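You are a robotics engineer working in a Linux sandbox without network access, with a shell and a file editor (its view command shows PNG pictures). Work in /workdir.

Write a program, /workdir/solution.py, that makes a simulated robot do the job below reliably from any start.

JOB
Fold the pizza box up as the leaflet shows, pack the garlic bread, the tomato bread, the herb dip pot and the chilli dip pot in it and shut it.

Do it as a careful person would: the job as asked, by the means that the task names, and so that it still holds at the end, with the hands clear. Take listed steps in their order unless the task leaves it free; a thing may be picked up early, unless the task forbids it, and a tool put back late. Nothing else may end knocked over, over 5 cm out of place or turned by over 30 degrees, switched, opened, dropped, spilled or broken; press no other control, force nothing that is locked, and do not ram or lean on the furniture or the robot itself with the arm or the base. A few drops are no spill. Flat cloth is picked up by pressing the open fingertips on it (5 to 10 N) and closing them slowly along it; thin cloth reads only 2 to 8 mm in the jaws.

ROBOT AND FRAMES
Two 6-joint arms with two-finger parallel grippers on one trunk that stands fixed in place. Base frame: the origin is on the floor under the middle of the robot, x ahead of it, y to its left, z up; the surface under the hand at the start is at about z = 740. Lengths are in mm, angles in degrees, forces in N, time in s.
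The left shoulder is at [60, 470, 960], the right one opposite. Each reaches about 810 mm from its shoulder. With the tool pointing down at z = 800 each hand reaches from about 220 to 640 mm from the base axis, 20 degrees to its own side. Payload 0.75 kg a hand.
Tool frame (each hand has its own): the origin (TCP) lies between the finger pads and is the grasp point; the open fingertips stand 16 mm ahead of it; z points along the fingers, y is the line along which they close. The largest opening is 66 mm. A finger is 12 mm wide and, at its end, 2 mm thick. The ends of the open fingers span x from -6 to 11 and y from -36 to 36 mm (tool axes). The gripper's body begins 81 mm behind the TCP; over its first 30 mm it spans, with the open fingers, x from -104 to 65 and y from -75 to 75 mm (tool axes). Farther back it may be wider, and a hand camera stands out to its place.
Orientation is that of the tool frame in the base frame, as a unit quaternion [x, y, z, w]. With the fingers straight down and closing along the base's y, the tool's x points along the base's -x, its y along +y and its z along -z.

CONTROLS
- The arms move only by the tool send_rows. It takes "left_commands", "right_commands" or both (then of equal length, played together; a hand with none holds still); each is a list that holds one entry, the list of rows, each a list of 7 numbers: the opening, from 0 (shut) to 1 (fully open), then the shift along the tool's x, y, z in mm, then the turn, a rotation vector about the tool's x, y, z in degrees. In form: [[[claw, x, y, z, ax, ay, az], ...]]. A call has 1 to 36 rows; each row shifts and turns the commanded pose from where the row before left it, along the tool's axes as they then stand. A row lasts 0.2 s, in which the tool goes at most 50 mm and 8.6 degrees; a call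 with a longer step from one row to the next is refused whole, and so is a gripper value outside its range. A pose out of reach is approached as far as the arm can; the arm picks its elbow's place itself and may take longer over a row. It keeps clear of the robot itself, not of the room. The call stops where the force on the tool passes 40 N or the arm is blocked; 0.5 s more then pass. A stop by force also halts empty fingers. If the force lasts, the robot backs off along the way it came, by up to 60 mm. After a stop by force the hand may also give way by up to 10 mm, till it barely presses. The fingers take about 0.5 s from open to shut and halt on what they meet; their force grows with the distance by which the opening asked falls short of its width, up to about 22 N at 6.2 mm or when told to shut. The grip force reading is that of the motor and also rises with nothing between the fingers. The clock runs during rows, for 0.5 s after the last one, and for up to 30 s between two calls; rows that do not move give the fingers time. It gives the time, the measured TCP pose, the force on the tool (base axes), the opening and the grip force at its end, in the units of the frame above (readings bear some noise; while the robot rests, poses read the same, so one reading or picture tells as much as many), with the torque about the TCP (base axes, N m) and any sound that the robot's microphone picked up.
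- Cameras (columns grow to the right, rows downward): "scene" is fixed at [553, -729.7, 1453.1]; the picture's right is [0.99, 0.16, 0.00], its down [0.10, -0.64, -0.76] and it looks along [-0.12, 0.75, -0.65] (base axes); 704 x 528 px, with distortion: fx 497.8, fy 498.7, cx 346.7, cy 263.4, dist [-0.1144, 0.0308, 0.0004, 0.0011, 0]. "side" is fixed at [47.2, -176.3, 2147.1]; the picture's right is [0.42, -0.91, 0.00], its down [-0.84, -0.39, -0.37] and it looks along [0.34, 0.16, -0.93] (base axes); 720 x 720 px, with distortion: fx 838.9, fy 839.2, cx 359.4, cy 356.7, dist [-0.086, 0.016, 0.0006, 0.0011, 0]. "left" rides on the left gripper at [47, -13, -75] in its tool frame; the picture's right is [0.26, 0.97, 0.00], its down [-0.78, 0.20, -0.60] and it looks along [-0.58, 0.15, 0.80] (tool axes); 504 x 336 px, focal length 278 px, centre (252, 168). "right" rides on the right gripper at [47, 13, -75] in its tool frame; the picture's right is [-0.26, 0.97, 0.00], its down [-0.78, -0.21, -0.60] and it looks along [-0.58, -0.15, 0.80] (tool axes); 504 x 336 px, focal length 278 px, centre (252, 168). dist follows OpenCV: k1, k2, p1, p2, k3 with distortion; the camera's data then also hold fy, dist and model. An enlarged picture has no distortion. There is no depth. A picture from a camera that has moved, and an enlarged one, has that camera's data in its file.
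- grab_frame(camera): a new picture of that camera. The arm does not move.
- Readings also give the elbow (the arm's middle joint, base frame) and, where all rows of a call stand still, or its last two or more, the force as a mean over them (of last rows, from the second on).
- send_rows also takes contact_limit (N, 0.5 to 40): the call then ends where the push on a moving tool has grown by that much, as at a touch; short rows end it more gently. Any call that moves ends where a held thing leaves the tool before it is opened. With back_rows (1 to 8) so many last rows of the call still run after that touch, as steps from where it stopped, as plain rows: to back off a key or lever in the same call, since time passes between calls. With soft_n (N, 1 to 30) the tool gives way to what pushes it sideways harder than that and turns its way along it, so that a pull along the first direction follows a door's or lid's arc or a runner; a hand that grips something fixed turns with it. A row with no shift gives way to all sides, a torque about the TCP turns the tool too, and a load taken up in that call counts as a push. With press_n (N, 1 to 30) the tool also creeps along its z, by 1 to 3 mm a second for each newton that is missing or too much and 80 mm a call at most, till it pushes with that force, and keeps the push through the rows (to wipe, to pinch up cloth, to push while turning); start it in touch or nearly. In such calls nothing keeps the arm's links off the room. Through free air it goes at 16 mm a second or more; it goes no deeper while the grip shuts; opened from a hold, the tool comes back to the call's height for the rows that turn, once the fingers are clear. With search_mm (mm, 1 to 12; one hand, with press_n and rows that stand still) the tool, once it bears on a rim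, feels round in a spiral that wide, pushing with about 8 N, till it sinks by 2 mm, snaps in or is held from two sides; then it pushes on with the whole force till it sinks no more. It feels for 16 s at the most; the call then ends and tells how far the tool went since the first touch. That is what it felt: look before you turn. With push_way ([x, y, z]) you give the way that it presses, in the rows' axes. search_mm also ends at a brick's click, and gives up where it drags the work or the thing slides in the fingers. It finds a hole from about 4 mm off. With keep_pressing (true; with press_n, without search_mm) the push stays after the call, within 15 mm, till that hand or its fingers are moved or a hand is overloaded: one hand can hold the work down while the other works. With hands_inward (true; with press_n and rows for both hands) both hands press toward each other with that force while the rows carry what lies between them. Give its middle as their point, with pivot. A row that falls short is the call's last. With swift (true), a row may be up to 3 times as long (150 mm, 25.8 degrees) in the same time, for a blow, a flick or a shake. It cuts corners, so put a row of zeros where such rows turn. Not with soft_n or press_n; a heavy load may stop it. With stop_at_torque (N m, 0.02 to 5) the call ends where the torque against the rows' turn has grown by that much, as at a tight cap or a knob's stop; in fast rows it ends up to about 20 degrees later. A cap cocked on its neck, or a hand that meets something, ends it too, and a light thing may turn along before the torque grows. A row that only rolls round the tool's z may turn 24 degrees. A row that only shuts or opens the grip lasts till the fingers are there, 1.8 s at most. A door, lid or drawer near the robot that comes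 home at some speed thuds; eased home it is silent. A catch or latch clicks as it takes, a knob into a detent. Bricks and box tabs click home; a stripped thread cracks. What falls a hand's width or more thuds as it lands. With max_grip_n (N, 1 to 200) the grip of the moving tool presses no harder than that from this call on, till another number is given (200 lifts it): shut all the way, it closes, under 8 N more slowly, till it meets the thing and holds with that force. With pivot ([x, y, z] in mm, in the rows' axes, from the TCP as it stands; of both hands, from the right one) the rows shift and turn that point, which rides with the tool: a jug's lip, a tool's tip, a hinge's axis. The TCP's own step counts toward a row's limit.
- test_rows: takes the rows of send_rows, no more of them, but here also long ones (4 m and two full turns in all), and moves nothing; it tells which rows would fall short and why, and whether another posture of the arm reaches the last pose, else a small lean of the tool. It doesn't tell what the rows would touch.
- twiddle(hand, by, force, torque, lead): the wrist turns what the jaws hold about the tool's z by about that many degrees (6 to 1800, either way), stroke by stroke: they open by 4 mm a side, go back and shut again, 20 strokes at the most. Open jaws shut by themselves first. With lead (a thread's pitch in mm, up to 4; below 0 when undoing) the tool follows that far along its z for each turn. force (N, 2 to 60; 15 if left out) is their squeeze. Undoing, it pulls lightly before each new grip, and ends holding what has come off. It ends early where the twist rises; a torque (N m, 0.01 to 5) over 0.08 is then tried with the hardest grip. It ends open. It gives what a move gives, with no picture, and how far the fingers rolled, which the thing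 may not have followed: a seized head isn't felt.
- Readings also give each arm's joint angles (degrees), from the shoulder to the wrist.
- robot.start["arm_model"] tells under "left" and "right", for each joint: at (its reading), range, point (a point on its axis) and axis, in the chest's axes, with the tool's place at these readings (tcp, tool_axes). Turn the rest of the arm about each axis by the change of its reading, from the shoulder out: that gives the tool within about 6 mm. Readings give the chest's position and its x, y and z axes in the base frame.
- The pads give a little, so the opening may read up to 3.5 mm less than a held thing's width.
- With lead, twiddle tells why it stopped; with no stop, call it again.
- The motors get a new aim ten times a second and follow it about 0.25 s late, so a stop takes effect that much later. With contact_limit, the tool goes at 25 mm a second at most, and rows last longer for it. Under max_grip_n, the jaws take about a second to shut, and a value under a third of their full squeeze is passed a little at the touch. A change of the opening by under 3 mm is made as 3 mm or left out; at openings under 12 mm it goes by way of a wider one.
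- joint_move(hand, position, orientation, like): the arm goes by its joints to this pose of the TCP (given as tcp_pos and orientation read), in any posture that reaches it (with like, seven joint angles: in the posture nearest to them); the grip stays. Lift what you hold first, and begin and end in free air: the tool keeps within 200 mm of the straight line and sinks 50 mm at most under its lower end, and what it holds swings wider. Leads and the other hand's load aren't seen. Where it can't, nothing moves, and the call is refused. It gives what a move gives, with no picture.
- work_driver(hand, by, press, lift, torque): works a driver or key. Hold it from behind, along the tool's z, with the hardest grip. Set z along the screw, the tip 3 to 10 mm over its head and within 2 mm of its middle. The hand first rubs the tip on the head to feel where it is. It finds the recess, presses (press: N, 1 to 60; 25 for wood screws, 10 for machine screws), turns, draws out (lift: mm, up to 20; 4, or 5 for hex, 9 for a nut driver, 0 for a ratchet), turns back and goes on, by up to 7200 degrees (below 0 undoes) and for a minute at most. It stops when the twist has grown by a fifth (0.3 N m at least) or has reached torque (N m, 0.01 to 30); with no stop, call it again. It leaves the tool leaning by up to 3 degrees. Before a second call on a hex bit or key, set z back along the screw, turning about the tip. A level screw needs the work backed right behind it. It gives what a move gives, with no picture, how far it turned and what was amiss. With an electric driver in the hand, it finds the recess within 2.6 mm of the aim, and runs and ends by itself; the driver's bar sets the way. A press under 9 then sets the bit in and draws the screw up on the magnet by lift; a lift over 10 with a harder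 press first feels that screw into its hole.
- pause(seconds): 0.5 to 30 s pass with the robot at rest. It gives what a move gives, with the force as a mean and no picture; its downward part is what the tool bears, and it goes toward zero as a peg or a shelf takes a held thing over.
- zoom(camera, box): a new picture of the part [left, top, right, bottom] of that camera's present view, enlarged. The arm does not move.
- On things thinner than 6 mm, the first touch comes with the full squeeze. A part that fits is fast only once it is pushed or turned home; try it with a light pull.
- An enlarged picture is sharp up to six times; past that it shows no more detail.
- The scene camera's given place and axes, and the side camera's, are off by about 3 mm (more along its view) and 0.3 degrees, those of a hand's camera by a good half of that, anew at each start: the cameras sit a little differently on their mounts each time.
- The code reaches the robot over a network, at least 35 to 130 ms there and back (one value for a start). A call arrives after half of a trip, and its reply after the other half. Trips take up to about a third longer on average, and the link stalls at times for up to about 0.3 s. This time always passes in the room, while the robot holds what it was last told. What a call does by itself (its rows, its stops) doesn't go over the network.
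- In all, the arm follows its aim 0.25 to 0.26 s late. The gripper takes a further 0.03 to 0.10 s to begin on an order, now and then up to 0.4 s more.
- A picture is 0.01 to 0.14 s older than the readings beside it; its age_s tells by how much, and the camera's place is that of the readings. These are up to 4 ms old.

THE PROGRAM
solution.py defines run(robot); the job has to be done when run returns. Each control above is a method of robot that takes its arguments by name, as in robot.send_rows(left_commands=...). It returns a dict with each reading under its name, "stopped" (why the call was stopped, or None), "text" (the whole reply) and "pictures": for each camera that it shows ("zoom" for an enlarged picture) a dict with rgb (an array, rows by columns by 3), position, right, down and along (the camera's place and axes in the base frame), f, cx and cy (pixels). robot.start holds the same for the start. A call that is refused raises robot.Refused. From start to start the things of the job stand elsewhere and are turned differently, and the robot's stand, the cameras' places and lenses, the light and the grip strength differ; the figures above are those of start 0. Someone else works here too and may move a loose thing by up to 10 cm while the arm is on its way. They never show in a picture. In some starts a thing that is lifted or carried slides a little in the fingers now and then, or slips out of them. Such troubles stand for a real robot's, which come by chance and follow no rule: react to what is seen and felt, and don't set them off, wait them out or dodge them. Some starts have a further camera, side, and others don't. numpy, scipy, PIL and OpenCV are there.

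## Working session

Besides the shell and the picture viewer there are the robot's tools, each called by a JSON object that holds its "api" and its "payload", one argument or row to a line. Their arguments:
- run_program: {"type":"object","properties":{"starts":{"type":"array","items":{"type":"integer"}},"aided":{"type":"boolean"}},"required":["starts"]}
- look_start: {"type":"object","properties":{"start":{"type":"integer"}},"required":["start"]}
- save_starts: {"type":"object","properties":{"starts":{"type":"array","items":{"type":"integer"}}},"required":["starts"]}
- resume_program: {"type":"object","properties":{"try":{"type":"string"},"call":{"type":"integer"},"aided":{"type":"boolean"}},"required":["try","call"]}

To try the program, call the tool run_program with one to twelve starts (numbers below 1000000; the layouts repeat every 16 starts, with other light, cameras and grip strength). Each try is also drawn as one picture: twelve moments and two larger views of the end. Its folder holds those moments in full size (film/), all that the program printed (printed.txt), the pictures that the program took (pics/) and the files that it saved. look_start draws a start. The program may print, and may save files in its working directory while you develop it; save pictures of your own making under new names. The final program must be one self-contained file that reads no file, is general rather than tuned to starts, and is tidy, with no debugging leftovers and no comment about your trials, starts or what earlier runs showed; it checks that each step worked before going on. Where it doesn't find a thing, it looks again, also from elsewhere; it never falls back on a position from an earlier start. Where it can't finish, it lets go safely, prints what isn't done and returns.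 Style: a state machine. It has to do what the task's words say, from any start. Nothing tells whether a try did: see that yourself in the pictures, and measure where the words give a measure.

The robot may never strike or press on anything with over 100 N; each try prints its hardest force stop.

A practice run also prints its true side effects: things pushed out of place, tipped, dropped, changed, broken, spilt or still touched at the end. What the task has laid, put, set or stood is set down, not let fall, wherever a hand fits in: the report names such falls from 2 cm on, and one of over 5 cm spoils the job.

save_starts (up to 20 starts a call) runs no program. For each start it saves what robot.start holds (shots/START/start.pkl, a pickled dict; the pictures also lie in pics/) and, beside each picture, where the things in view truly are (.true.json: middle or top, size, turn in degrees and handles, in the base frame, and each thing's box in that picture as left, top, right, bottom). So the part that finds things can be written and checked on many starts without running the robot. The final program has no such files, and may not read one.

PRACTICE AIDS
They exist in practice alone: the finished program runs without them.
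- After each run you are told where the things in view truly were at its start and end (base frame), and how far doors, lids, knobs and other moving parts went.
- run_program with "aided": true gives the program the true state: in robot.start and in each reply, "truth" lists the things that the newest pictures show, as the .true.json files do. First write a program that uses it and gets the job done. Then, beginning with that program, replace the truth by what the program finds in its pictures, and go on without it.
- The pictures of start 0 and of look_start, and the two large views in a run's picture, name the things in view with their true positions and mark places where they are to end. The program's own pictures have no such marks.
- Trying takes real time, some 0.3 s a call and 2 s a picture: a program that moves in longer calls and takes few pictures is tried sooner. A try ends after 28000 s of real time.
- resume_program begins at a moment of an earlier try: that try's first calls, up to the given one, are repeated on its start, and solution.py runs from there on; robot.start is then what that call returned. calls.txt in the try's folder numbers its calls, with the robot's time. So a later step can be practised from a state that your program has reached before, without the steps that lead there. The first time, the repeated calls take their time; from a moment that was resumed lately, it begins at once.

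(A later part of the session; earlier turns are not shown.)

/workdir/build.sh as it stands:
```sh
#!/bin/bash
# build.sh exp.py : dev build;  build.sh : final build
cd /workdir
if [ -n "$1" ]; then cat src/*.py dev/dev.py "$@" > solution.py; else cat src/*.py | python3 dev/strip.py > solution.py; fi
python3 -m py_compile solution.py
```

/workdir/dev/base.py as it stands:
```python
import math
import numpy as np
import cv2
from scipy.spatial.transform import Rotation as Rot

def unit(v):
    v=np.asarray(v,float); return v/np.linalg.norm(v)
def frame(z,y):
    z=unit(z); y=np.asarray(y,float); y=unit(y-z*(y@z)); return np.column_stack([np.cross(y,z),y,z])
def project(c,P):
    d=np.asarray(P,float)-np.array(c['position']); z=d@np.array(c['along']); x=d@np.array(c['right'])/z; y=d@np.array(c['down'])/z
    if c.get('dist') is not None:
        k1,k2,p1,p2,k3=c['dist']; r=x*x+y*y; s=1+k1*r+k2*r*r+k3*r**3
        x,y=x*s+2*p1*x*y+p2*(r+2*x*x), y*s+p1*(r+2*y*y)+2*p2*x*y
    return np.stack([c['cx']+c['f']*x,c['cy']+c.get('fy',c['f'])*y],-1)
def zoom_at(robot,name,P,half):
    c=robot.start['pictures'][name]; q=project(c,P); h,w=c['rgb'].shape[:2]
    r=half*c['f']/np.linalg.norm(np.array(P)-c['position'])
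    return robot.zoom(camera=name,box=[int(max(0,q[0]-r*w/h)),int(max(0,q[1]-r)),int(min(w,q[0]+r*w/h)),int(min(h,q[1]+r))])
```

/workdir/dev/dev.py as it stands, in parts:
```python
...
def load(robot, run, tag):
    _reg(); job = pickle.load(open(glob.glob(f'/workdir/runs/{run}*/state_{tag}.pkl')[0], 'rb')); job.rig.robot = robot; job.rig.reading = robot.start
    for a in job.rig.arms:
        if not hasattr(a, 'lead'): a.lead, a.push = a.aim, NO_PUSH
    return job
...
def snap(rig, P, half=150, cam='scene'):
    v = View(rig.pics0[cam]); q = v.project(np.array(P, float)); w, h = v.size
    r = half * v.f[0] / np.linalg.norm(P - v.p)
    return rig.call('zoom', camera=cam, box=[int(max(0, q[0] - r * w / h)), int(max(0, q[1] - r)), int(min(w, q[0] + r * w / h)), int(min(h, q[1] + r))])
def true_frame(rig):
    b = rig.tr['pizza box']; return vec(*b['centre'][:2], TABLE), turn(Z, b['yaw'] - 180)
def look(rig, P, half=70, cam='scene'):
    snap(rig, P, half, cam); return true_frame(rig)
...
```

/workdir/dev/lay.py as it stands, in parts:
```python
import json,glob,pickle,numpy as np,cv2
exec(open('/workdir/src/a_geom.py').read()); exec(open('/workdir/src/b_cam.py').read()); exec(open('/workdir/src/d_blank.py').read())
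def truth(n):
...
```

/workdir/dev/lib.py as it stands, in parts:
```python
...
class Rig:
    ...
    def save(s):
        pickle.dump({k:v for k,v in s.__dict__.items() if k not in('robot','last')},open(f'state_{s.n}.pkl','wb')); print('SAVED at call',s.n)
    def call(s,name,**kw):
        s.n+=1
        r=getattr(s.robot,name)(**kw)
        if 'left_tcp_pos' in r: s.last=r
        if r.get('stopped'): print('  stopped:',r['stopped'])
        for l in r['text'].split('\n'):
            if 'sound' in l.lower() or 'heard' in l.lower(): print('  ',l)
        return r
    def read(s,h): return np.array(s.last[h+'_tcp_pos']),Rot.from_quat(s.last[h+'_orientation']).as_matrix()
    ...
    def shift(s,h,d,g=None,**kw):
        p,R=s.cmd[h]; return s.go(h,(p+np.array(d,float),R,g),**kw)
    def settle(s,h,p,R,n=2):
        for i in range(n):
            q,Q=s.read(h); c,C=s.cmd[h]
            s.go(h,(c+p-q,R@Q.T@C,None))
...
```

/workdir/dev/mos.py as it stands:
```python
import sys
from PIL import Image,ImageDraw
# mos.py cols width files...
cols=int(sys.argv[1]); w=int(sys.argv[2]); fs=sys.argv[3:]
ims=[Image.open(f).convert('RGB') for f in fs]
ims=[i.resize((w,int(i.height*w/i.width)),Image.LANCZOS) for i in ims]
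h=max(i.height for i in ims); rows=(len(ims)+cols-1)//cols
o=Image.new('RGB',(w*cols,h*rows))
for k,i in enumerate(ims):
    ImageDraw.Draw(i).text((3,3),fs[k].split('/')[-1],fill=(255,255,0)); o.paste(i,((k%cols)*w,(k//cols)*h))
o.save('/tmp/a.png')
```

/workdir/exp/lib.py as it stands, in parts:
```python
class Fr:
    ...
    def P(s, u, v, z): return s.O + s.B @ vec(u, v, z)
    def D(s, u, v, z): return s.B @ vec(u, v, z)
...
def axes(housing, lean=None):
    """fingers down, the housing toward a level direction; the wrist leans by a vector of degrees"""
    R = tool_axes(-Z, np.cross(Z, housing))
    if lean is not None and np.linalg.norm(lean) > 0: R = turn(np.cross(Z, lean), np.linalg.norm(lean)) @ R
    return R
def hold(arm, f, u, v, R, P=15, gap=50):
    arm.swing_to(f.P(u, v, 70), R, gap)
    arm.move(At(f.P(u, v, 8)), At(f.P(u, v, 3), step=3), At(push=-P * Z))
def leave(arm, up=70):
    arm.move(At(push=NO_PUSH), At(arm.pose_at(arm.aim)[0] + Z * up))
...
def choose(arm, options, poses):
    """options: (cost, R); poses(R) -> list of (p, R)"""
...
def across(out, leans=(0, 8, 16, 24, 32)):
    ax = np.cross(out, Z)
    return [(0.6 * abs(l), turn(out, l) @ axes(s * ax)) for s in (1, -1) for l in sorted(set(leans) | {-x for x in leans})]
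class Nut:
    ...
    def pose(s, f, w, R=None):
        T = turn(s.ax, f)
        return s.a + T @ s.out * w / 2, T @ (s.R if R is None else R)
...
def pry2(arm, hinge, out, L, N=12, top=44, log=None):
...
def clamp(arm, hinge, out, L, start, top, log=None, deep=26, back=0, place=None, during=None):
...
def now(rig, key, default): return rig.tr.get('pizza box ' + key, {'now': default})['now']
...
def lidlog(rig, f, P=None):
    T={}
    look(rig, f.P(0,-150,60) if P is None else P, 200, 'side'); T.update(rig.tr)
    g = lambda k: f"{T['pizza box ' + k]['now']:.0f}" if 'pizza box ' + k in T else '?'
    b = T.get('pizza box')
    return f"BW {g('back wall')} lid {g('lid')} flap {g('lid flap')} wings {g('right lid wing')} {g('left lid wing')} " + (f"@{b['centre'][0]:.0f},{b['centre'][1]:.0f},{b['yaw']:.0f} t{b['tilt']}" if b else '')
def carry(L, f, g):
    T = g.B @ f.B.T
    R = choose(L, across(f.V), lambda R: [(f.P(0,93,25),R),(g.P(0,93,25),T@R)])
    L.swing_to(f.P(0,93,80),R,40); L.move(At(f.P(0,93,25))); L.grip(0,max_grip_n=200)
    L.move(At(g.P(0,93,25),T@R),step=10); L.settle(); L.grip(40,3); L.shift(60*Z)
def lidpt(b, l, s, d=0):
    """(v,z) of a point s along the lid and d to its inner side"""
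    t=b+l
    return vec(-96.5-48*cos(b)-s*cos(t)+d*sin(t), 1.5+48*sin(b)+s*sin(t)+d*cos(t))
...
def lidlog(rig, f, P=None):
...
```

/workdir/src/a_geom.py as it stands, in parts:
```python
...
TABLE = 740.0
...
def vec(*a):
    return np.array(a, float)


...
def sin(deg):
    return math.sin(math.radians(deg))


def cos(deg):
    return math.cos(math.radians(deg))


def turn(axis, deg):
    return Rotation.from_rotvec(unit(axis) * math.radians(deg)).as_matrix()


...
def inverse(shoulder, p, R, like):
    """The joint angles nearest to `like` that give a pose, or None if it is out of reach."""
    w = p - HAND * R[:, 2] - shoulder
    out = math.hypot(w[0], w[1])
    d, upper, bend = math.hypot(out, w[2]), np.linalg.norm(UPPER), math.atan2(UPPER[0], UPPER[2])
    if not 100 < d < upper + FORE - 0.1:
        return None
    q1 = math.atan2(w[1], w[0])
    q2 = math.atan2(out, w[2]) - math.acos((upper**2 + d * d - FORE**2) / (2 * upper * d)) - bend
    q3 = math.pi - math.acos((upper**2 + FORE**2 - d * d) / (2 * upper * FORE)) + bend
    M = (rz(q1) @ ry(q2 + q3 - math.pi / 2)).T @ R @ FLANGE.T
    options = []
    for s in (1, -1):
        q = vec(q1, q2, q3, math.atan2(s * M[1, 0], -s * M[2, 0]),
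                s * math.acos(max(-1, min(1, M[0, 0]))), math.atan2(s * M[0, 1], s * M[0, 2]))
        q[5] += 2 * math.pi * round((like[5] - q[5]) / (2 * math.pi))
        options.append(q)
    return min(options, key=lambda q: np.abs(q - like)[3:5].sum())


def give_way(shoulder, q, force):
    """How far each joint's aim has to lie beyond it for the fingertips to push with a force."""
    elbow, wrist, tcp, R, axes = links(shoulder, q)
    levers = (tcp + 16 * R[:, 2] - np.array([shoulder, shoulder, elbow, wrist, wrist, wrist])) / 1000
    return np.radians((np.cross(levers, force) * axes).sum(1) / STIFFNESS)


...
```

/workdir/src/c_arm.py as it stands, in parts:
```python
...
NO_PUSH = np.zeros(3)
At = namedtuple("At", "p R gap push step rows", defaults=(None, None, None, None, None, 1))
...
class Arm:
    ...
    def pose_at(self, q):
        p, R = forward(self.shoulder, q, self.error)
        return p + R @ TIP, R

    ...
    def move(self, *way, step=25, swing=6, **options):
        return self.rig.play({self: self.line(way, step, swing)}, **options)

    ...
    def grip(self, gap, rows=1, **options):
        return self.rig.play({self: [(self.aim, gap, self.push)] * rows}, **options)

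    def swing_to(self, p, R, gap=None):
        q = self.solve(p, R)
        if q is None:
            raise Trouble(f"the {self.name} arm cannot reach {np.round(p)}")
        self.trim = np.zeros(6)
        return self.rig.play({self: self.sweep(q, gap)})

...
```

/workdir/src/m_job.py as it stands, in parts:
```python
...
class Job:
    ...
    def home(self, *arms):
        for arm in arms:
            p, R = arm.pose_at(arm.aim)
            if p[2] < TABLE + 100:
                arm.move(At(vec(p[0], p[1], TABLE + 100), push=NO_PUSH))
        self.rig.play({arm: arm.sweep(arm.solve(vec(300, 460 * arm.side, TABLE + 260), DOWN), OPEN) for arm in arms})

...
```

```bash
cd /workdir; python3 dev/mos.py 3 500 $(ls runs/046_start0/pics/*zoom.png | sed -n '2p;4p;6p;8p;12p;13p')
```

```text
(no output)
```

View /tmp/a.png

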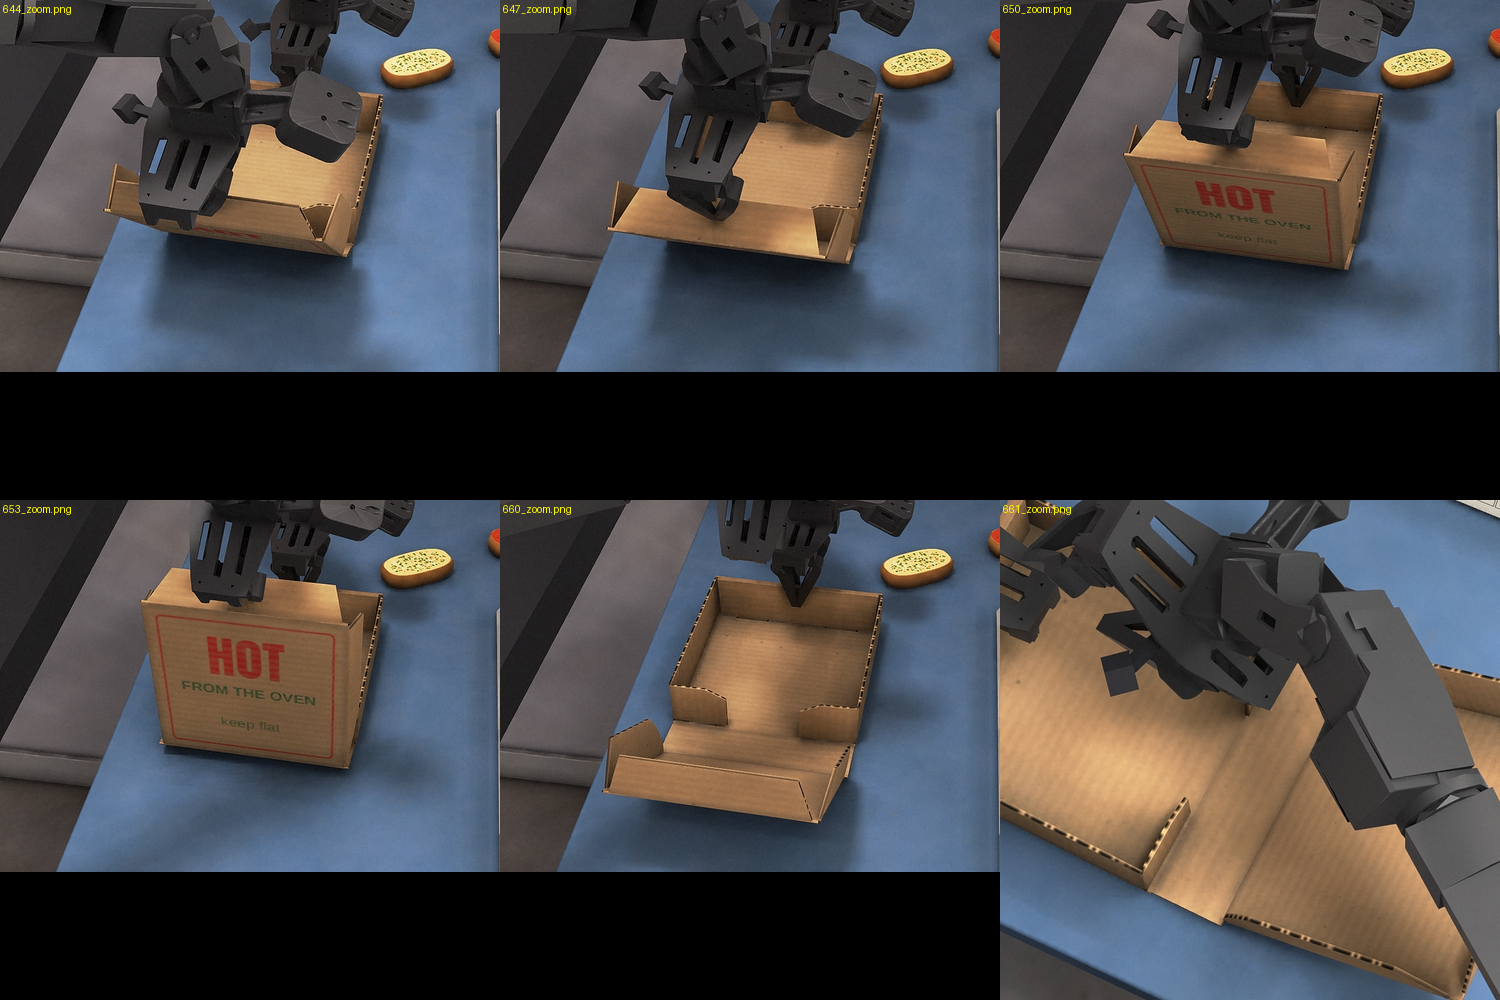

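```bash
cd /workdir; python3 - <<'EOF'
s=open('src/a_geom.py').read()
a=s.index("    options = []\n"); b=s.index("def give_way")
s=s[:a]+"""    q6 = math.atan2(M[0, 1], M[0, 2])
    return vec(q1, q2, q3, math.atan2(M[1, 0], -M[2, 0]), math.acos(max(-1, min(1, M[0, 0]))), q6)


"""+s[b:]
open('/tmp/new_geom.py','w').write(s)
EOF
cat >> exp/lib.py <<'EOF'
_inv=inverse
def inverse(shoulder,p,R,like):
    q=_inv(shoulder,p,R,like)
    if q is not None and q[4]<0 and like[4]>0.2:
        q=q.copy(); q[4]=-q[4]; q[3]-=math.pi*np.sign(q[3]); q[5]+=math.pi; q[5]+=2*math.pi*round((like[5]-q[5])/(2*math.pi))
    return q
EOF
cat > exp/e26.py <<'EOF'
def run(robot):
    job=load(robot,'046','up'); rig=job.rig; L,Rt=job.left,job.right
    f=Fr(*look(rig,job.origin,150,'side')); log=lambda: lidlog(rig,f)
    Rt.move(At(Rt.pose_at(Rt.aim)[0]+vec(0,0,30))); job.home(Rt); print(log())
    R=L.pose_at(L.aim)[1]; A=turn(f.U,-35)@R; y=A[:,1]*np.sign(A[:,1]@f.V)
    L.move(At(f.P(0,98,24)-y*11,A,40,NO_PUSH,rows=5)); L.grip(0,max_grip_n=12); L.move(At(push=-8*Z)); print('L',L.read('gripper_width'),log())
    def at(b,l,s,lean,d=-2,F=0): return At(f.P(0,*lidpt(b,l,s,d)),axes(f.V,-lean*f.V),0,push=F*f.D(0,sin(b+l),cos(b+l)))
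    s0=at(4,40,55,72,-10)
    Rt.swing_to(s0.p+f.D(0,-150,20),s0.R,0); Rt.move(s0); print(np.degrees(Rt.aim),log())
    for x in ((15,48,45,70,-2,2),(35,50,30,65,-2,3),(60,48,20,60,-2,4),(80,45,15,55,-2,5),(90,45,15,50,-2,6),(90,55,40,45,-2,5),(90,68,60,45,-2,4)):
        Rt.move(at(*x),step=8); print(x,(Rt.pose()[0]-at(*x).p)@f.B,np.degrees(Rt.aim)[3:],log())
    save(job,'near')
EOF
./build.sh exp/lib.py exp/e26.py
```

```text
(no output)
```

{"api": "resume_program", "payload": {
  "try": "046_start0",
  "call": 593,
  "aided": true
}}

```text
start 0: the program ran to its end; ended at 1148 s after 37 calls; force stops 0; side effects: pizza front is still touched; pizza roll is still touched; pizza inner is still touched; pizza lid is still touched; picture: runs/047_start0/film.png
truly, at the start (base frame, mm): pizza box middle [421.0, 93.0, 741.0], turned 170.0 degrees; garlic bread middle [545.0, 350.0, 750.0], turned -57.0 degrees; pizza box inside top [421.0, 91.0, 743.0], turned 170.0 degrees; tomato bread middle [670.0, 433.0, 750.0], turned -63.0 degrees; herb dip pot middle [491.0, -306.0, 751.0], turned -114.0 degrees; chilli dip pot middle [623.0, -308.0, 751.0], turned -76.0 degrees; pizza box right front ear middle [328.0, 233.0, 741.0], turned to -0.0 degrees (shut 90.0, open 0.0); pizza box front wall middle [441.0, 212.0, 741.0], turned to -0.0 degrees (shut 90.0, open 0.0); pizza box wall top middle [446.0, 239.0, 741.0], turned to -0.0 degrees (shut 90.0, open 0.0); pizza box inner wall middle [450.0, 265.0, 741.0], turned to 0.0 degrees (shut 90.0, open 0.0); pizza box right side middle [307.0, 112.0, 741.0], turned to 0.0 degrees (shut 90.0, open 0.0); pizza box lid middle [382.0, -140.0, 741.0], turned to 0.0 degrees (shut 90.0, open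 0.0); pizza box right lid wing middle [277.0, -126.0, 741.0], turned to 0.0 degrees (shut 90.0, open 0.0); pizza box back wall middle [401.0, -26.0, 741.0], turned to -0.0 degrees (shut 90.0, open 0.0); pizza box right back ear middle [287.0, -7.0, 741.0], turned to 0.0 degrees (shut 90.0, open 0.0); pizza box lid flap middle [364.0, -250.0, 741.0], turned to 0.0 degrees (shut 90.0, open 0.0)
truly, at the end (base frame, mm): pizza box middle [435.0, 158.0, 741.0], turned -179.0 degrees; garlic bread middle [545.0, 350.0, 750.0], turned -57.0 degrees; pizza box inside top [435.0, 156.0, 743.0], turned -179.0 degrees; tomato bread middle [670.0, 433.0, 750.0], turned -63.0 degrees; herb dip pot middle [491.0, -306.0, 751.0], turned -114.0 degrees; chilli dip pot middle [623.0, -308.0, 751.0], turned -76.0 degrees; pizza box wall top middle [433.0, 251.0, 790.0], turned to 77.0 degrees (shut 90.0, open 0.0); pizza box front wall middle [433.0, 255.0, 766.0], turned to 90.2 degrees (shut 90.0, open 0.0); pizza box inner wall middle [434.0, 248.0, 767.0], turned to 101.9 degrees (shut 90.0, open 0.0); pizza box back wall middle [436.0, 62.0, 766.0], turned to 91.2 degrees (shut 90.0, open 0.0); pizza box lid middle [435.0, 124.0, 857.0], turned to 41.1 degrees (shut 90.0, open 0.0); pizza box right back ear middle [370.0, 71.0, 766.0], turned to 106.2 degrees (shut 90.0, open 0.0); pizza box left back ear middle [502.0, 73.0, 766.0], turned to 105.9 degrees (shut 90.0, open 0.0); pizza box right lid wing middle [345.0, 139.0, 847.0], turned to 80.9 degrees (shut 90.0, open 0.0); pizza box left lid wing middle [527.0, 141.0, 847.0], turned to 76.6 degrees (shut 90.0, open 0.0); pizza box left side middle [527.0, 160.0, 766.0], turned to 88.6 degrees (shut 90.0, open 0.0)
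truly, parts that move: pizza box right front ear turns from 90 (shut) to 0 (open) degrees: -0 at the start, -0 to 90.5 on the way, 90.5 at the end; pizza box front wall turns from 90 (shut) to 0 (open) degrees: -0 at the start, -0 to 90.5 on the way, 90.2 at the end; pizza box wall top turns from 90 (shut) to 0 (open) degrees: -0 at the start, -0 to 78.3 on the way, 77 at the end; pizza box inner wall turns from 90 (shut) to 0 (open) degrees: 0 at the start, 0 to 102.1 on the way, 101.9 at the end; pizza box right side turns from 90 (shut) to 0 (open) degrees: 0 at the start, 0 to 88.7 on the way, 88.6 at the end; pizza box lid turns from 90 (shut) to 0 (open) degrees: 0 at the start, 0 to 77.7 on the way, 41.1 at the end; pizza box right lid wing turns from 90 (shut) to 0 (open) degrees: 0 at the start, 0 to 83.1 on the way, 80.9 at the end; pizza box back wall turns from 90 (shut) to 0 (open) degrees: -0 at the start, -0.2 to 91.2 on the way, 91.2 at the end
BW 4 lid ? flap ? wings ? ? sides 89 89 @417,139,178 t0
L 17.4 BW 6 lid ? flap ? wings ? ? sides 89 89 @416,136,177 t4
  swing [ -0.7 -22.5 120.6   4.3  80.2  -3.9] [   9.    31.3  122.7   96.5   67.5 -157. ] [ 303.5 -441.3  845. ] [ 405.1 -201.7  989.1]
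  STOP 1133.4 stopped in row 23 (right hand): the arm was blocked (hand on something outside); the commanded pose is now the measured one
[  30.8   48.2  105.3  116.9   58.3 -158.7] BW 4 lid 34 flap 83 wings 83 80 sides ? ? @417,136,178 t4
(15, 48, 45, 70, -2, 2) [ 7.4 -6.1  0.6] [ 116.    53.1 -153.2] BW 12 lid 35 flap 83 wings 83 80 sides ? ? @420,139,178 t4
(35, 50, 30, 65, -2, 3) [ 19.  -16.6  -1.2] [ 111.3   45.4 -144.8] BW 27 lid 29 flap 83 wings 83 80 sides ? ? @426,146,180 t1
(60, 48, 20, 60, -2, 4) [ 30.1 -24.6  -2.7] [ 103.1   38.5 -133.5] BW 33 lid 30 flap 82 wings 83 80 sides ? ? @432,155,-179 t0
(80, 45, 15, 55, -2, 5) [ 41.1 -32.5   0.4] [  91.6   33.8 -120.1] BW 33 lid 35 flap 82 wings 83 80 sides ? ? @438,161,-178 t0
(90, 45, 15, 50, -2, 6) [ 45.5 -39.   -4.1] [  77.6   31.5 -105.1] BW 21 lid 53 flap 81 wings 83 80 sides ? ? @441,165,-177 t0
(90, 55, 40, 45, -2, 5) [  4.1 -12.8 -14.3] [ 58.1  33.  -83.2] BW 89 lid 43 flap ? wings 81 77 sides 89 ? @424,149,177 t0
(90, 68, 60, 45, -2, 4) [ 19.3 -25.6 -13.9] [ 53.7  34.1 -76.9] BW 91 lid 42 flap ? wings 81 77 sides ? 89 @435,158,-179 t0
SAVED near call 630 t 1147.6
```

```bash
cd /workdir; python3 dev/mos.py 3 500 $(ls runs/047_start0/pics/*zoom.png | sed -n '6p;8p;12p;16p;18p;20p')
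```

```text
(no output)
```

View /tmp/a.png

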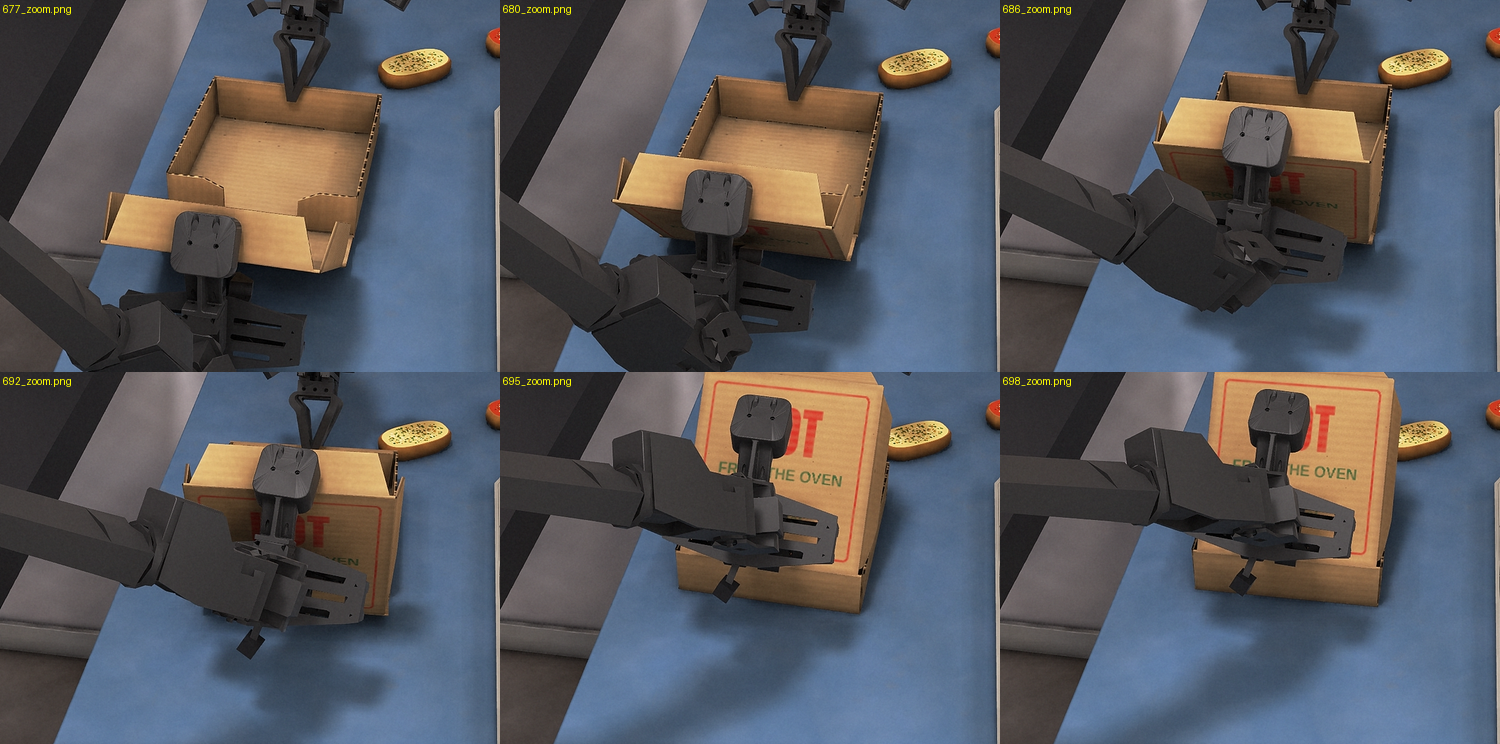

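```bash
cd /workdir; cat >> exp/lib.py <<'EOF'
def lidlog(rig, f, P=None):
    T={}
    for cam,P,h in (('scene',f.P(0,-60,80),170),('side',f.P(0,-60,80),170)):
        snap(rig,P,h,cam); T.update(rig.tr)
    rig.tr=T
    g = lambda k: f"{T['pizza box ' + k]['now']:.0f}" if 'pizza box ' + k in T else '?'
    b = T.get('pizza box'); bw=g('back wall')
    if bw=='?' and 'pizza box lid' in T:
        t=T['pizza box lid']; d=vec(*t['centre'])-vec(*t['pivot']); bw=f"~{np.degrees(math.atan2(d[2],-d@f.V))%360-t['now']:.0f}"
    return f"BW {bw} lid {g('lid')} flap {g('lid flap')} wings {g('right lid wing')} {g('left lid wing')} ears {g('right back ear')} {g('left back ear')} " + (f"@{b['centre'][0]:.0f},{b['centre'][1]:.0f},{b['yaw']:.0f} t{b['tilt']}" if b else '')
EOF
cat > exp/e27.py <<'EOF'
def run(robot):
    job=load(robot,'047','near'); rig=job.rig; L,Rt=job.left,job.right
    f=Fr(vec(418,140,TABLE),turn(Z,-2)); log=lambda: lidlog(rig,f)
    def at(b,l,s,lean,d=-2,F=0,u=-30): return At(f.P(u,*lidpt(b,l,s,d)),axes(f.V,-lean*f.V),0,push=F*f.D(0,sin(b+l),cos(b+l)))
    R=choose(L,across(f.V),lambda R:[(f.P(0,93,25),R)])
    Rt.move(at(90,40,60,55,-15)); Rt.move(at(75,30,115,58,-15)); print(log())
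    L.move(At(gap=50,push=NO_PUSH,rows=3),max_grip_n=200); L.shift(60*Z)
    A=turn(f.U,-40)@R
    L.move(At(f.P(0,130,70),A,0)); print(log()); f=Fr(*true_frame(rig)) if 'pizza box' in rig.tr else f
    L.move(At(f.P(0,125,25)),At(f.P(0,101,25)))
    for x in ((85,45,115,58,-2,2),(90,58,118,58,-2,2),(90,72,120,58,-2,2)):
        Rt.move(at(*x),step=8); print(x,(Rt.pose()[0]-at(*x).p)@f.B,log())
    save(job,'ajar')
    L.move(At(f.P(0,125,40)),At(f.P(0,110,75))); L.move(At(f.P(0,86,75),push=-3*f.V),step=4); print('tuck',(L.pose()[0]-f.O)@f.B,log())
    L.move(At(f.P(0,84,62)),step=4); Rt.move(at(90,81,120,58,-2,3),step=4); print('in',(L.pose()[0]-f.O)@f.B,log())
    L.move(At(f.P(0,125,80),push=NO_PUSH)); Rt.move(at(90,90,120,58,-2,10),step=4); print('down',log())
    rig.call('pause',seconds=8)
    Rt.move(at(90,90,120,58,-40),step=4); print('off',log())
    job.home(L,Rt); print(log())
EOF
./build.sh exp/lib.py exp/e27.py
```

```text
(no output)
```

{"api": "resume_program", "payload": {
  "try": "047_start0",
  "call": 630,
  "aided": true
}}

```text
start 0: the program ran to its end; ended at 1192 s after 42 calls; force stops 1, the hardest at 40 N; side effects: none; picture: runs/048_start0/film.png
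truly, at the start (base frame, mm): pizza box middle [421.0, 93.0, 741.0], turned 170.0 degrees; garlic bread middle [545.0, 350.0, 750.0], turned -57.0 degrees; pizza box inside top [421.0, 91.0, 743.0], turned 170.0 degrees; tomato bread middle [670.0, 433.0, 750.0], turned -63.0 degrees; herb dip pot middle [491.0, -306.0, 751.0], turned -114.0 degrees; chilli dip pot middle [623.0, -308.0, 751.0], turned -76.0 degrees; pizza box right front ear middle [328.0, 233.0, 741.0], turned to -0.0 degrees (shut 90.0, open 0.0); pizza box front wall middle [441.0, 212.0, 741.0], turned to -0.0 degrees (shut 90.0, open 0.0); pizza box wall top middle [446.0, 239.0, 741.0], turned to -0.0 degrees (shut 90.0, open 0.0); pizza box inner wall middle [450.0, 265.0, 741.0], turned to 0.0 degrees (shut 90.0, open 0.0); pizza box right side middle [307.0, 112.0, 741.0], turned to 0.0 degrees (shut 90.0, open 0.0); pizza box lid middle [382.0, -140.0, 741.0], turned to 0.0 degrees (shut 90.0, open 0.0); pizza box right lid wing middle [277.0, -126.0, 741.0], turned to 0.0 degrees (shut 90.0, open 0.0); pizza box back wall middle [401.0, -26.0, 741.0], turned to -0.0 degrees (shut 90.0, open 0.0); pizza box right back ear middle [287.0, -7.0, 741.0], turned to 0.0 degrees (shut 90.0, open 0.0); pizza box lid flap middle [364.0, -250.0, 741.0], turned to 0.0 degrees (shut 90.0, open 0.0)
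truly, at the end (base frame, mm): pizza box middle [464.0, 289.0, 741.0], turned 163.0 degrees; garlic bread middle [562.0, 392.0, 750.0], turned -88.0 degrees; pizza box inside top [464.0, 287.0, 743.0], turned 163.0 degrees; tomato bread middle [670.0, 433.0, 750.0], turned -63.0 degrees; herb dip pot middle [491.0, -306.0, 751.0], turned -114.0 degrees; chilli dip pot middle [623.0, -308.0, 751.0], turned -76.0 degrees; pump barrel middle [405.0, -492.0, 794.0], turned -90.0 degrees; pump plunger middle [405.0, -438.0, 811.0], turned -90.0 degrees; pump barrel middle [404.0, -384.0, 794.0], turned -94.0 degrees; pump plunger middle [405.0, -548.0, 811.0], turned -90.0 degrees; pizza box right side middle [376.0, 317.0, 766.0], turned to 88.4 degrees (shut 90.0, open 0.0); pizza box wall top middle [492.0, 378.0, 790.0], turned to 76.1 degrees (shut 90.0, open 0.0); pizza box right lid wing middle [339.0, 199.0, 872.0], turned to 73.7 degrees (shut 90.0, open 0.0); pizza box inner wall middle [491.0, 375.0, 768.0], turned to 102.8 degrees (shut 90.0, open 0.0); pizza box front wall middle [493.0, 381.0, 766.0], turned to 89.6 degrees (shut 90.0, open 0.0); pizza box lid flap middle [424.0, 160.0, 969.0], turned to 60.8 degrees (shut 90.0, open 0.0)
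truly, parts that move: pizza box right front ear turns from 90 (shut) to 0 (open) degrees: -0 at the start, -0 to 90.8 on the way, 90.8 at the end; pizza box front wall turns from 90 (shut) to 0 (open) degrees: -0 at the start, -0 to 90.5 on the way, 89.6 at the end; pizza box wall top turns from 90 (shut) to 0 (open) degrees: -0 at the start, -0 to 78.2 on the way, 76.1 at the end; pizza box inner wall turns from 90 (shut) to 0 (open) degrees: 0 at the start, 0 to 102.8 on the way, 102.8 at the end; pizza box right side turns from 90 (shut) to 0 (open) degrees: 0 at the start, 0 to 88.7 on the way, 88.4 at the end; pizza box lid turns from 90 (shut) to 0 (open) degrees: 0 at the start, 0 to 56.8 on the way, 38.6 at the end; pizza box right lid wing turns from 90 (shut) to 0 (open) degrees: 0 at the start, 0 to 83.1 on the way, 73.7 at the end; pizza box back wall turns from 90 (shut) to 0 (open) degrees: -0 at the start, -0 to 91.2 on the way, 44.9 at the end
BW 52 lid 45 flap ? wings 81 76 ears 90 87 @417,132,177 t20
BW 56 lid 46 flap 61 wings 81 76 ears 90 ? @418,139,176 t0
(85, 45, 115, 58, -2, 2) [13.5 -6.2 13.2] BW 66 lid 57 flap 61 wings 80 76 ears 90 ? @429,149,177 t2
  STOP 1160.3 stopped in row 5 (right hand): the force on the tool passed its limit at 40 N (the readings are from after the stop); the commanded pose is now the me
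(90, 58, 118, 58, -2, 2) [ 38.  -12.7  38.3] BW 68 lid 55 flap 61 wings 78 75 ears 90 ? @451,173,-179 t2
(90, 72, 120, 58, -2, 2) [45.8 -6.9 56.7] BW 71 lid 55 flap 61 wings 76 73 ears 90 ? @459,192,-179 t0
SAVED ajar call 651 t 1165.1
tuck [ 28.4 121.   91.5] BW 67 lid 56 flap 60 wings 74 72 ears 90 ? @441,239,172 t0
in [ 29.6 118.8  78.5] BW 67 lid 56 flap 84 wings 74 72 ears 90 ? @443,244,172 t0
down BW 43 lid 39 flap ? wings 74 72 ears 89 86 @462,288,162 t0
off BW 44 lid 39 flap 61 wings 74 72 ears 89 86 @462,289,162 t0
BW ? lid ? flap 61 wings 74 ? ears ? ? @464,289,163 t0
```

```bash
cd /workdir; cat >> exp/lib.py <<'EOF'
def press_over(arm, hinge, out, end, log, r=31, hold=8):
    def pt(a): return hinge + r * (cos(a) * out + sin(a) * Z) + 2.5 * (sin(a) * out - cos(a) * Z) - 25.5 * out
    def force(a): return max(a - 80, 0) * 0.16 * (-sin(a) * out + cos(a) * Z)
    R = choose(arm, across(out), lambda R: [(pt(60) + 40 * Z, R), (pt(90), R), (pt(end), R)])
    arm.swing_to(pt(60) + 50 * Z, R, 50); arm.move(At(pt(60)))
    arm.move(*[At(pt(a), push=force(a)) for a in np.linspace(80, end, 10)], step=6)
    d = arm.pose()[0] - pt(end); print(f"  over miss({d @ out:.0f},{d[2]:.0f}) F({arm.read('contact_force') @ out:.0f},{arm.read('contact_force')[2]:.0f})", log())
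    arm.rig.call('pause', seconds=hold)
    arm.move(*[At(pt(a), push=force(a) / 2) for a in np.linspace(end, 70, 8)[1:]], At(pt(60), push=NO_PUSH), At(pt(60) + 50 * Z)); print('  off', log())
def step6(job, f, log):
    rig=job.rig; L,Rt=job.left,job.right
    p=f.P(0,-60,3.5)
    hold(L,f,0,-60,choose(L,[(c,turn(f.U,-38)@R) for c,R in across(f.V,(0,8))],lambda R:[(p,R),(p+70*Z,R)]),P=20,gap=0)
    pry2(Rt,f.P(0,-327.5,3),-f.V,38.3); print(log()); f=Fr(*true_frame(rig))
    a0=now(rig,'lid flap',20)
    def at(b,l,ps,R,r=29,T=0): return At(f.P(0,*(lidpt(b,l,183)+r*vec(-cos(ps),sin(ps)))),turn(f.U,90-ps)@R,push=T*f.D(0,-cos(b+l),sin(b+l)))
    R=choose(Rt,across(f.V),lambda R:[at(*x,R)[:2] for x in ((0,0,65),(40,5,70),(82,10,80),(0,0,90),(0,0,122))])
    e=f.P(0,-327.5-38.3*cos(a0),1.5+38.3*sin(a0)); A=turn(f.U,25)@R
    s=e+A[:,2]*9+f.V*3
    Rt.swing_to(s-50*A[:,2],A,24); Rt.move(At(s)); Rt.settle(1.5); Rt.grip(0,max_grip_n=200); print('w',Rt.read('gripper_width'))
    Rt.move(at(0,0,65,R)); print(log())
    for x,T in (((20,3,66),2),((40,5,70),5),((62,8,75),9),((82,10,82),12)):
        Rt.move(at(*x,R,T=T),step=12)
    print('up',Rt.read('gripper_width'),Rt.read('contact_force')@f.B,log())
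    for x,T in (((62,8,78),0),((40,6,80),0),((20,4,85),-2),((0,0,90),-2)):
        Rt.move(at(*x,R,T=T),step=12)
    Rt.move(At(push=-6*Z)); print('back',Rt.read('gripper_width'),log())
    leave(L); print('left off',log())
    p=f.P(0,-160,3)
    L.move(At(f.P(0,-160,70)),At(p+6*Z),At(p,step=3),At(push=-18*Z)); print('held',log())
    Rt.move(*[at(0,0,ps,R)._replace(push=-4*Z) for ps in np.linspace(90,122,5)[1:]]); rig.call('pause',seconds=8); print('flap',log())
    Rt.move(at(0,0,105,R),at(0,0,80,R)); Rt.move(At(gap=40,push=NO_PUSH,rows=3)); Rt.shift(50*Z); print('off',log())
    return Fr(*true_frame(rig))
EOF
cat > exp/e28.py <<'EOF'
def run(robot):
    job=load(robot,'043','locked'); rig=job.rig; L,Rt=job.left,job.right
    Rt.move(At(Rt.pose_at(Rt.aim)[0]+vec(0,-60,60))); job.home(Rt)
    f=Fr(*look(rig,job.origin,150,'side')); log=lambda: lidlog(rig,f)
    g=Fr(vec(410,140,TABLE),turn(Z,0)); carry(L,f,g); print(log()); f=Fr(*true_frame(rig))
    f=step6(job,f,log); save(job,'six')
    for name,h,out,Ln in (('near',(-87,-265),(-1,0),40),('far',(87,-265),(1,0),40)):
        key={'flap':'lid flap','near':'right lid wing','far':'left lid wing'}[name]
        H=lambda: (f.P(*h,1.5),f.D(*out,0))
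        print(name); pry2(Rt,f.P(*h,3),H()[1],Ln); print(log()); f=Fr(*true_frame(rig))
        clamp(Rt,*H(),Ln,now(rig,key,18),30,log,deep=22); f=Fr(*true_frame(rig))
        press_over(Rt,*H(),162,log); f=Fr(*true_frame(rig))
    leave(L); job.home(L,Rt); print(log())
    save(job,'wings')
EOF
./build.sh exp/lib.py exp/e28.py
```

```text
(no output)
```

{"api": "resume_program", "payload": {
  "try": "043_start0",
  "call": 436,
  "aided": true
}}

```text
start 0: the program crashed; ended at 911 s after 33 calls; force stops 1, the hardest at 45 N; side effects: pizza is still touched; picture: runs/049_start0/film.png
truly, at the start (base frame, mm): pizza box middle [421.0, 93.0, 741.0], turned 170.0 degrees; garlic bread middle [545.0, 350.0, 750.0], turned -57.0 degrees; pizza box inside top [421.0, 91.0, 743.0], turned 170.0 degrees; tomato bread middle [670.0, 433.0, 750.0], turned -63.0 degrees; herb dip pot middle [491.0, -306.0, 751.0], turned -114.0 degrees; chilli dip pot middle [623.0, -308.0, 751.0], turned -76.0 degrees; pizza box right front ear middle [328.0, 233.0, 741.0], turned to -0.0 degrees (shut 90.0, open 0.0); pizza box front wall middle [441.0, 212.0, 741.0], turned to -0.0 degrees (shut 90.0, open 0.0); pizza box wall top middle [446.0, 239.0, 741.0], turned to -0.0 degrees (shut 90.0, open 0.0); pizza box inner wall middle [450.0, 265.0, 741.0], turned to 0.0 degrees (shut 90.0, open 0.0); pizza box right side middle [307.0, 112.0, 741.0], turned to 0.0 degrees (shut 90.0, open 0.0); pizza box lid middle [382.0, -140.0, 741.0], turned to 0.0 degrees (shut 90.0, open 0.0); pizza box right lid wing middle [277.0, -126.0, 741.0], turned to 0.0 degrees (shut 90.0, open 0.0); pizza box back wall middle [401.0, -26.0, 741.0], turned to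 -0.0 degrees (shut 90.0, open 0.0); pizza box right back ear middle [287.0, -7.0, 741.0], turned to 0.0 degrees (shut 90.0, open 0.0); pizza box lid flap middle [364.0, -250.0, 741.0], turned to 0.0 degrees (shut 90.0, open 0.0)
truly, at the end (base frame, mm): pizza box middle [415.0, 141.0, 741.0], turned -179.0 degrees; garlic bread middle [545.0, 350.0, 750.0], turned -57.0 degrees; pizza box inside top [415.0, 139.0, 743.0], turned -179.0 degrees; tomato bread middle [670.0, 433.0, 750.0], turned -63.0 degrees; herb dip pot middle [491.0, -306.0, 751.0], turned -114.0 degrees; chilli dip pot middle [623.0, -308.0, 751.0], turned -76.0 degrees; pizza box back wall middle [417.0, 20.0, 741.0], turned to 0.0 degrees (shut 90.0, open 0.0); pizza box left back ear middle [482.0, 47.0, 766.0], turned to 85.7 degrees (shut 90.0, open 0.0); pizza box right back ear middle [352.0, 46.0, 766.0], turned to 89.5 degrees (shut 90.0, open 0.0); pizza box lid flap middle [422.0, -207.0, 742.0], turned to 0.3 degrees (shut 90.0, open 0.0); pizza box left side middle [507.0, 142.0, 766.0], turned to 88.8 degrees (shut 90.0, open 0.0); pizza box right side middle [323.0, 139.0, 766.0], turned to 88.8 degrees (shut 90.0, open 0.0); pizza box lid middle [420.0, -96.0, 741.0], turned to -0.0 degrees (shut 90.0, open 0.0); pizza box inner wall middle [414.0, 230.0, 767.0], turned to 100.5 degrees (shut 90.0, open 0.0); pizza box front wall middle [413.0, 237.0, 766.0], turned to 89.5 degrees (shut 90.0, open 0.0); pizza box wall top middle [414.0, 234.0, 790.0], turned to 78.5 degrees (shut 90.0, open 0.0)
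truly, parts that move: pizza box right front ear turns from 90 (shut) to 0 (open) degrees: -0 at the start, -0 to 89.6 on the way, 89.6 at the end; pizza box front wall turns from 90 (shut) to 0 (open) degrees: -0 at the start, -0 to 89.8 on the way, 89.5 at the end; pizza box wall top turns from 90 (shut) to 0 (open) degrees: -0 at the start, -0 to 79.8 on the way, 78.5 at the end; pizza box inner wall turns from 90 (shut) to 0 (open) degrees: 0 at the start, 0 to 100.8 on the way, 100.5 at the end; pizza box right side turns from 90 (shut) to 0 (open) degrees: 0 at the start, 0 to 88.8 on the way, 88.8 at the end; pizza box lid turns from 90 (shut) to 0 (open) degrees: 0 at the start, -0.1 to 0 on the way, -0 at the end; pizza box right lid wing turns from 90 (shut) to 0 (open) degrees: 0 at the start, 0 to 0.2 on the way, 0.2 at the end; pizza box back wall turns from 90 (shut) to 0 (open) degrees: -0 at the start, -0 to 1.3 on the way, 0 at the end
BW -0 lid ? flap ? wings ? ? ears 90 86 @415,136,-179 t0
lean 0.0 q [  35.7   35.7   98.3    3.8   44.2 -148.2]
w66 f0 M0.22 F(-3,21) tip(0.5,-1.0) | w63 f10 M-0.12 F(-3,22) tip(1.6,-1.1) | w39 | w18 | w0 | w0 | w0 | w0 f17 M0.16 F(5,24) tip(3.1,-0.9) | None
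  STOP 908.6 stopped in row 3 (right hand): the force on the tool passed its limit at 45 N (the readings are from after the stop); the commanded pose is now the me
BW 0 lid -0 flap 0 wings ? ? ears 90 86 @415,141,-179 t0
Traceback (most recent call last):
  File "solution.py", line 1028, in run
    f=step6(job,f,log); save(job,'six')
  File "solution.py", line 1009, in step6
    Rt.swing_to(s-50*A[:,2],A,24); Rt.move(At(s)); Rt.settle(1.5); Rt.grip(0,max_grip_n=200); print('w',Rt.read('gripper_width'))
    ~~~~~~~~~~~^^^^^^^^^^^^^^^^^^
  File "solution.py", line 894, in _swing
    if self.solve(p, R) is None: raise Trouble(f'cannot reach {p}')
                                 ^^^^^^^^^^^^^^^^^^^^^^^^^^^^^^^^^^
devmod.Trouble: cannot reach [ 399.9 -236.8  773.2]
```

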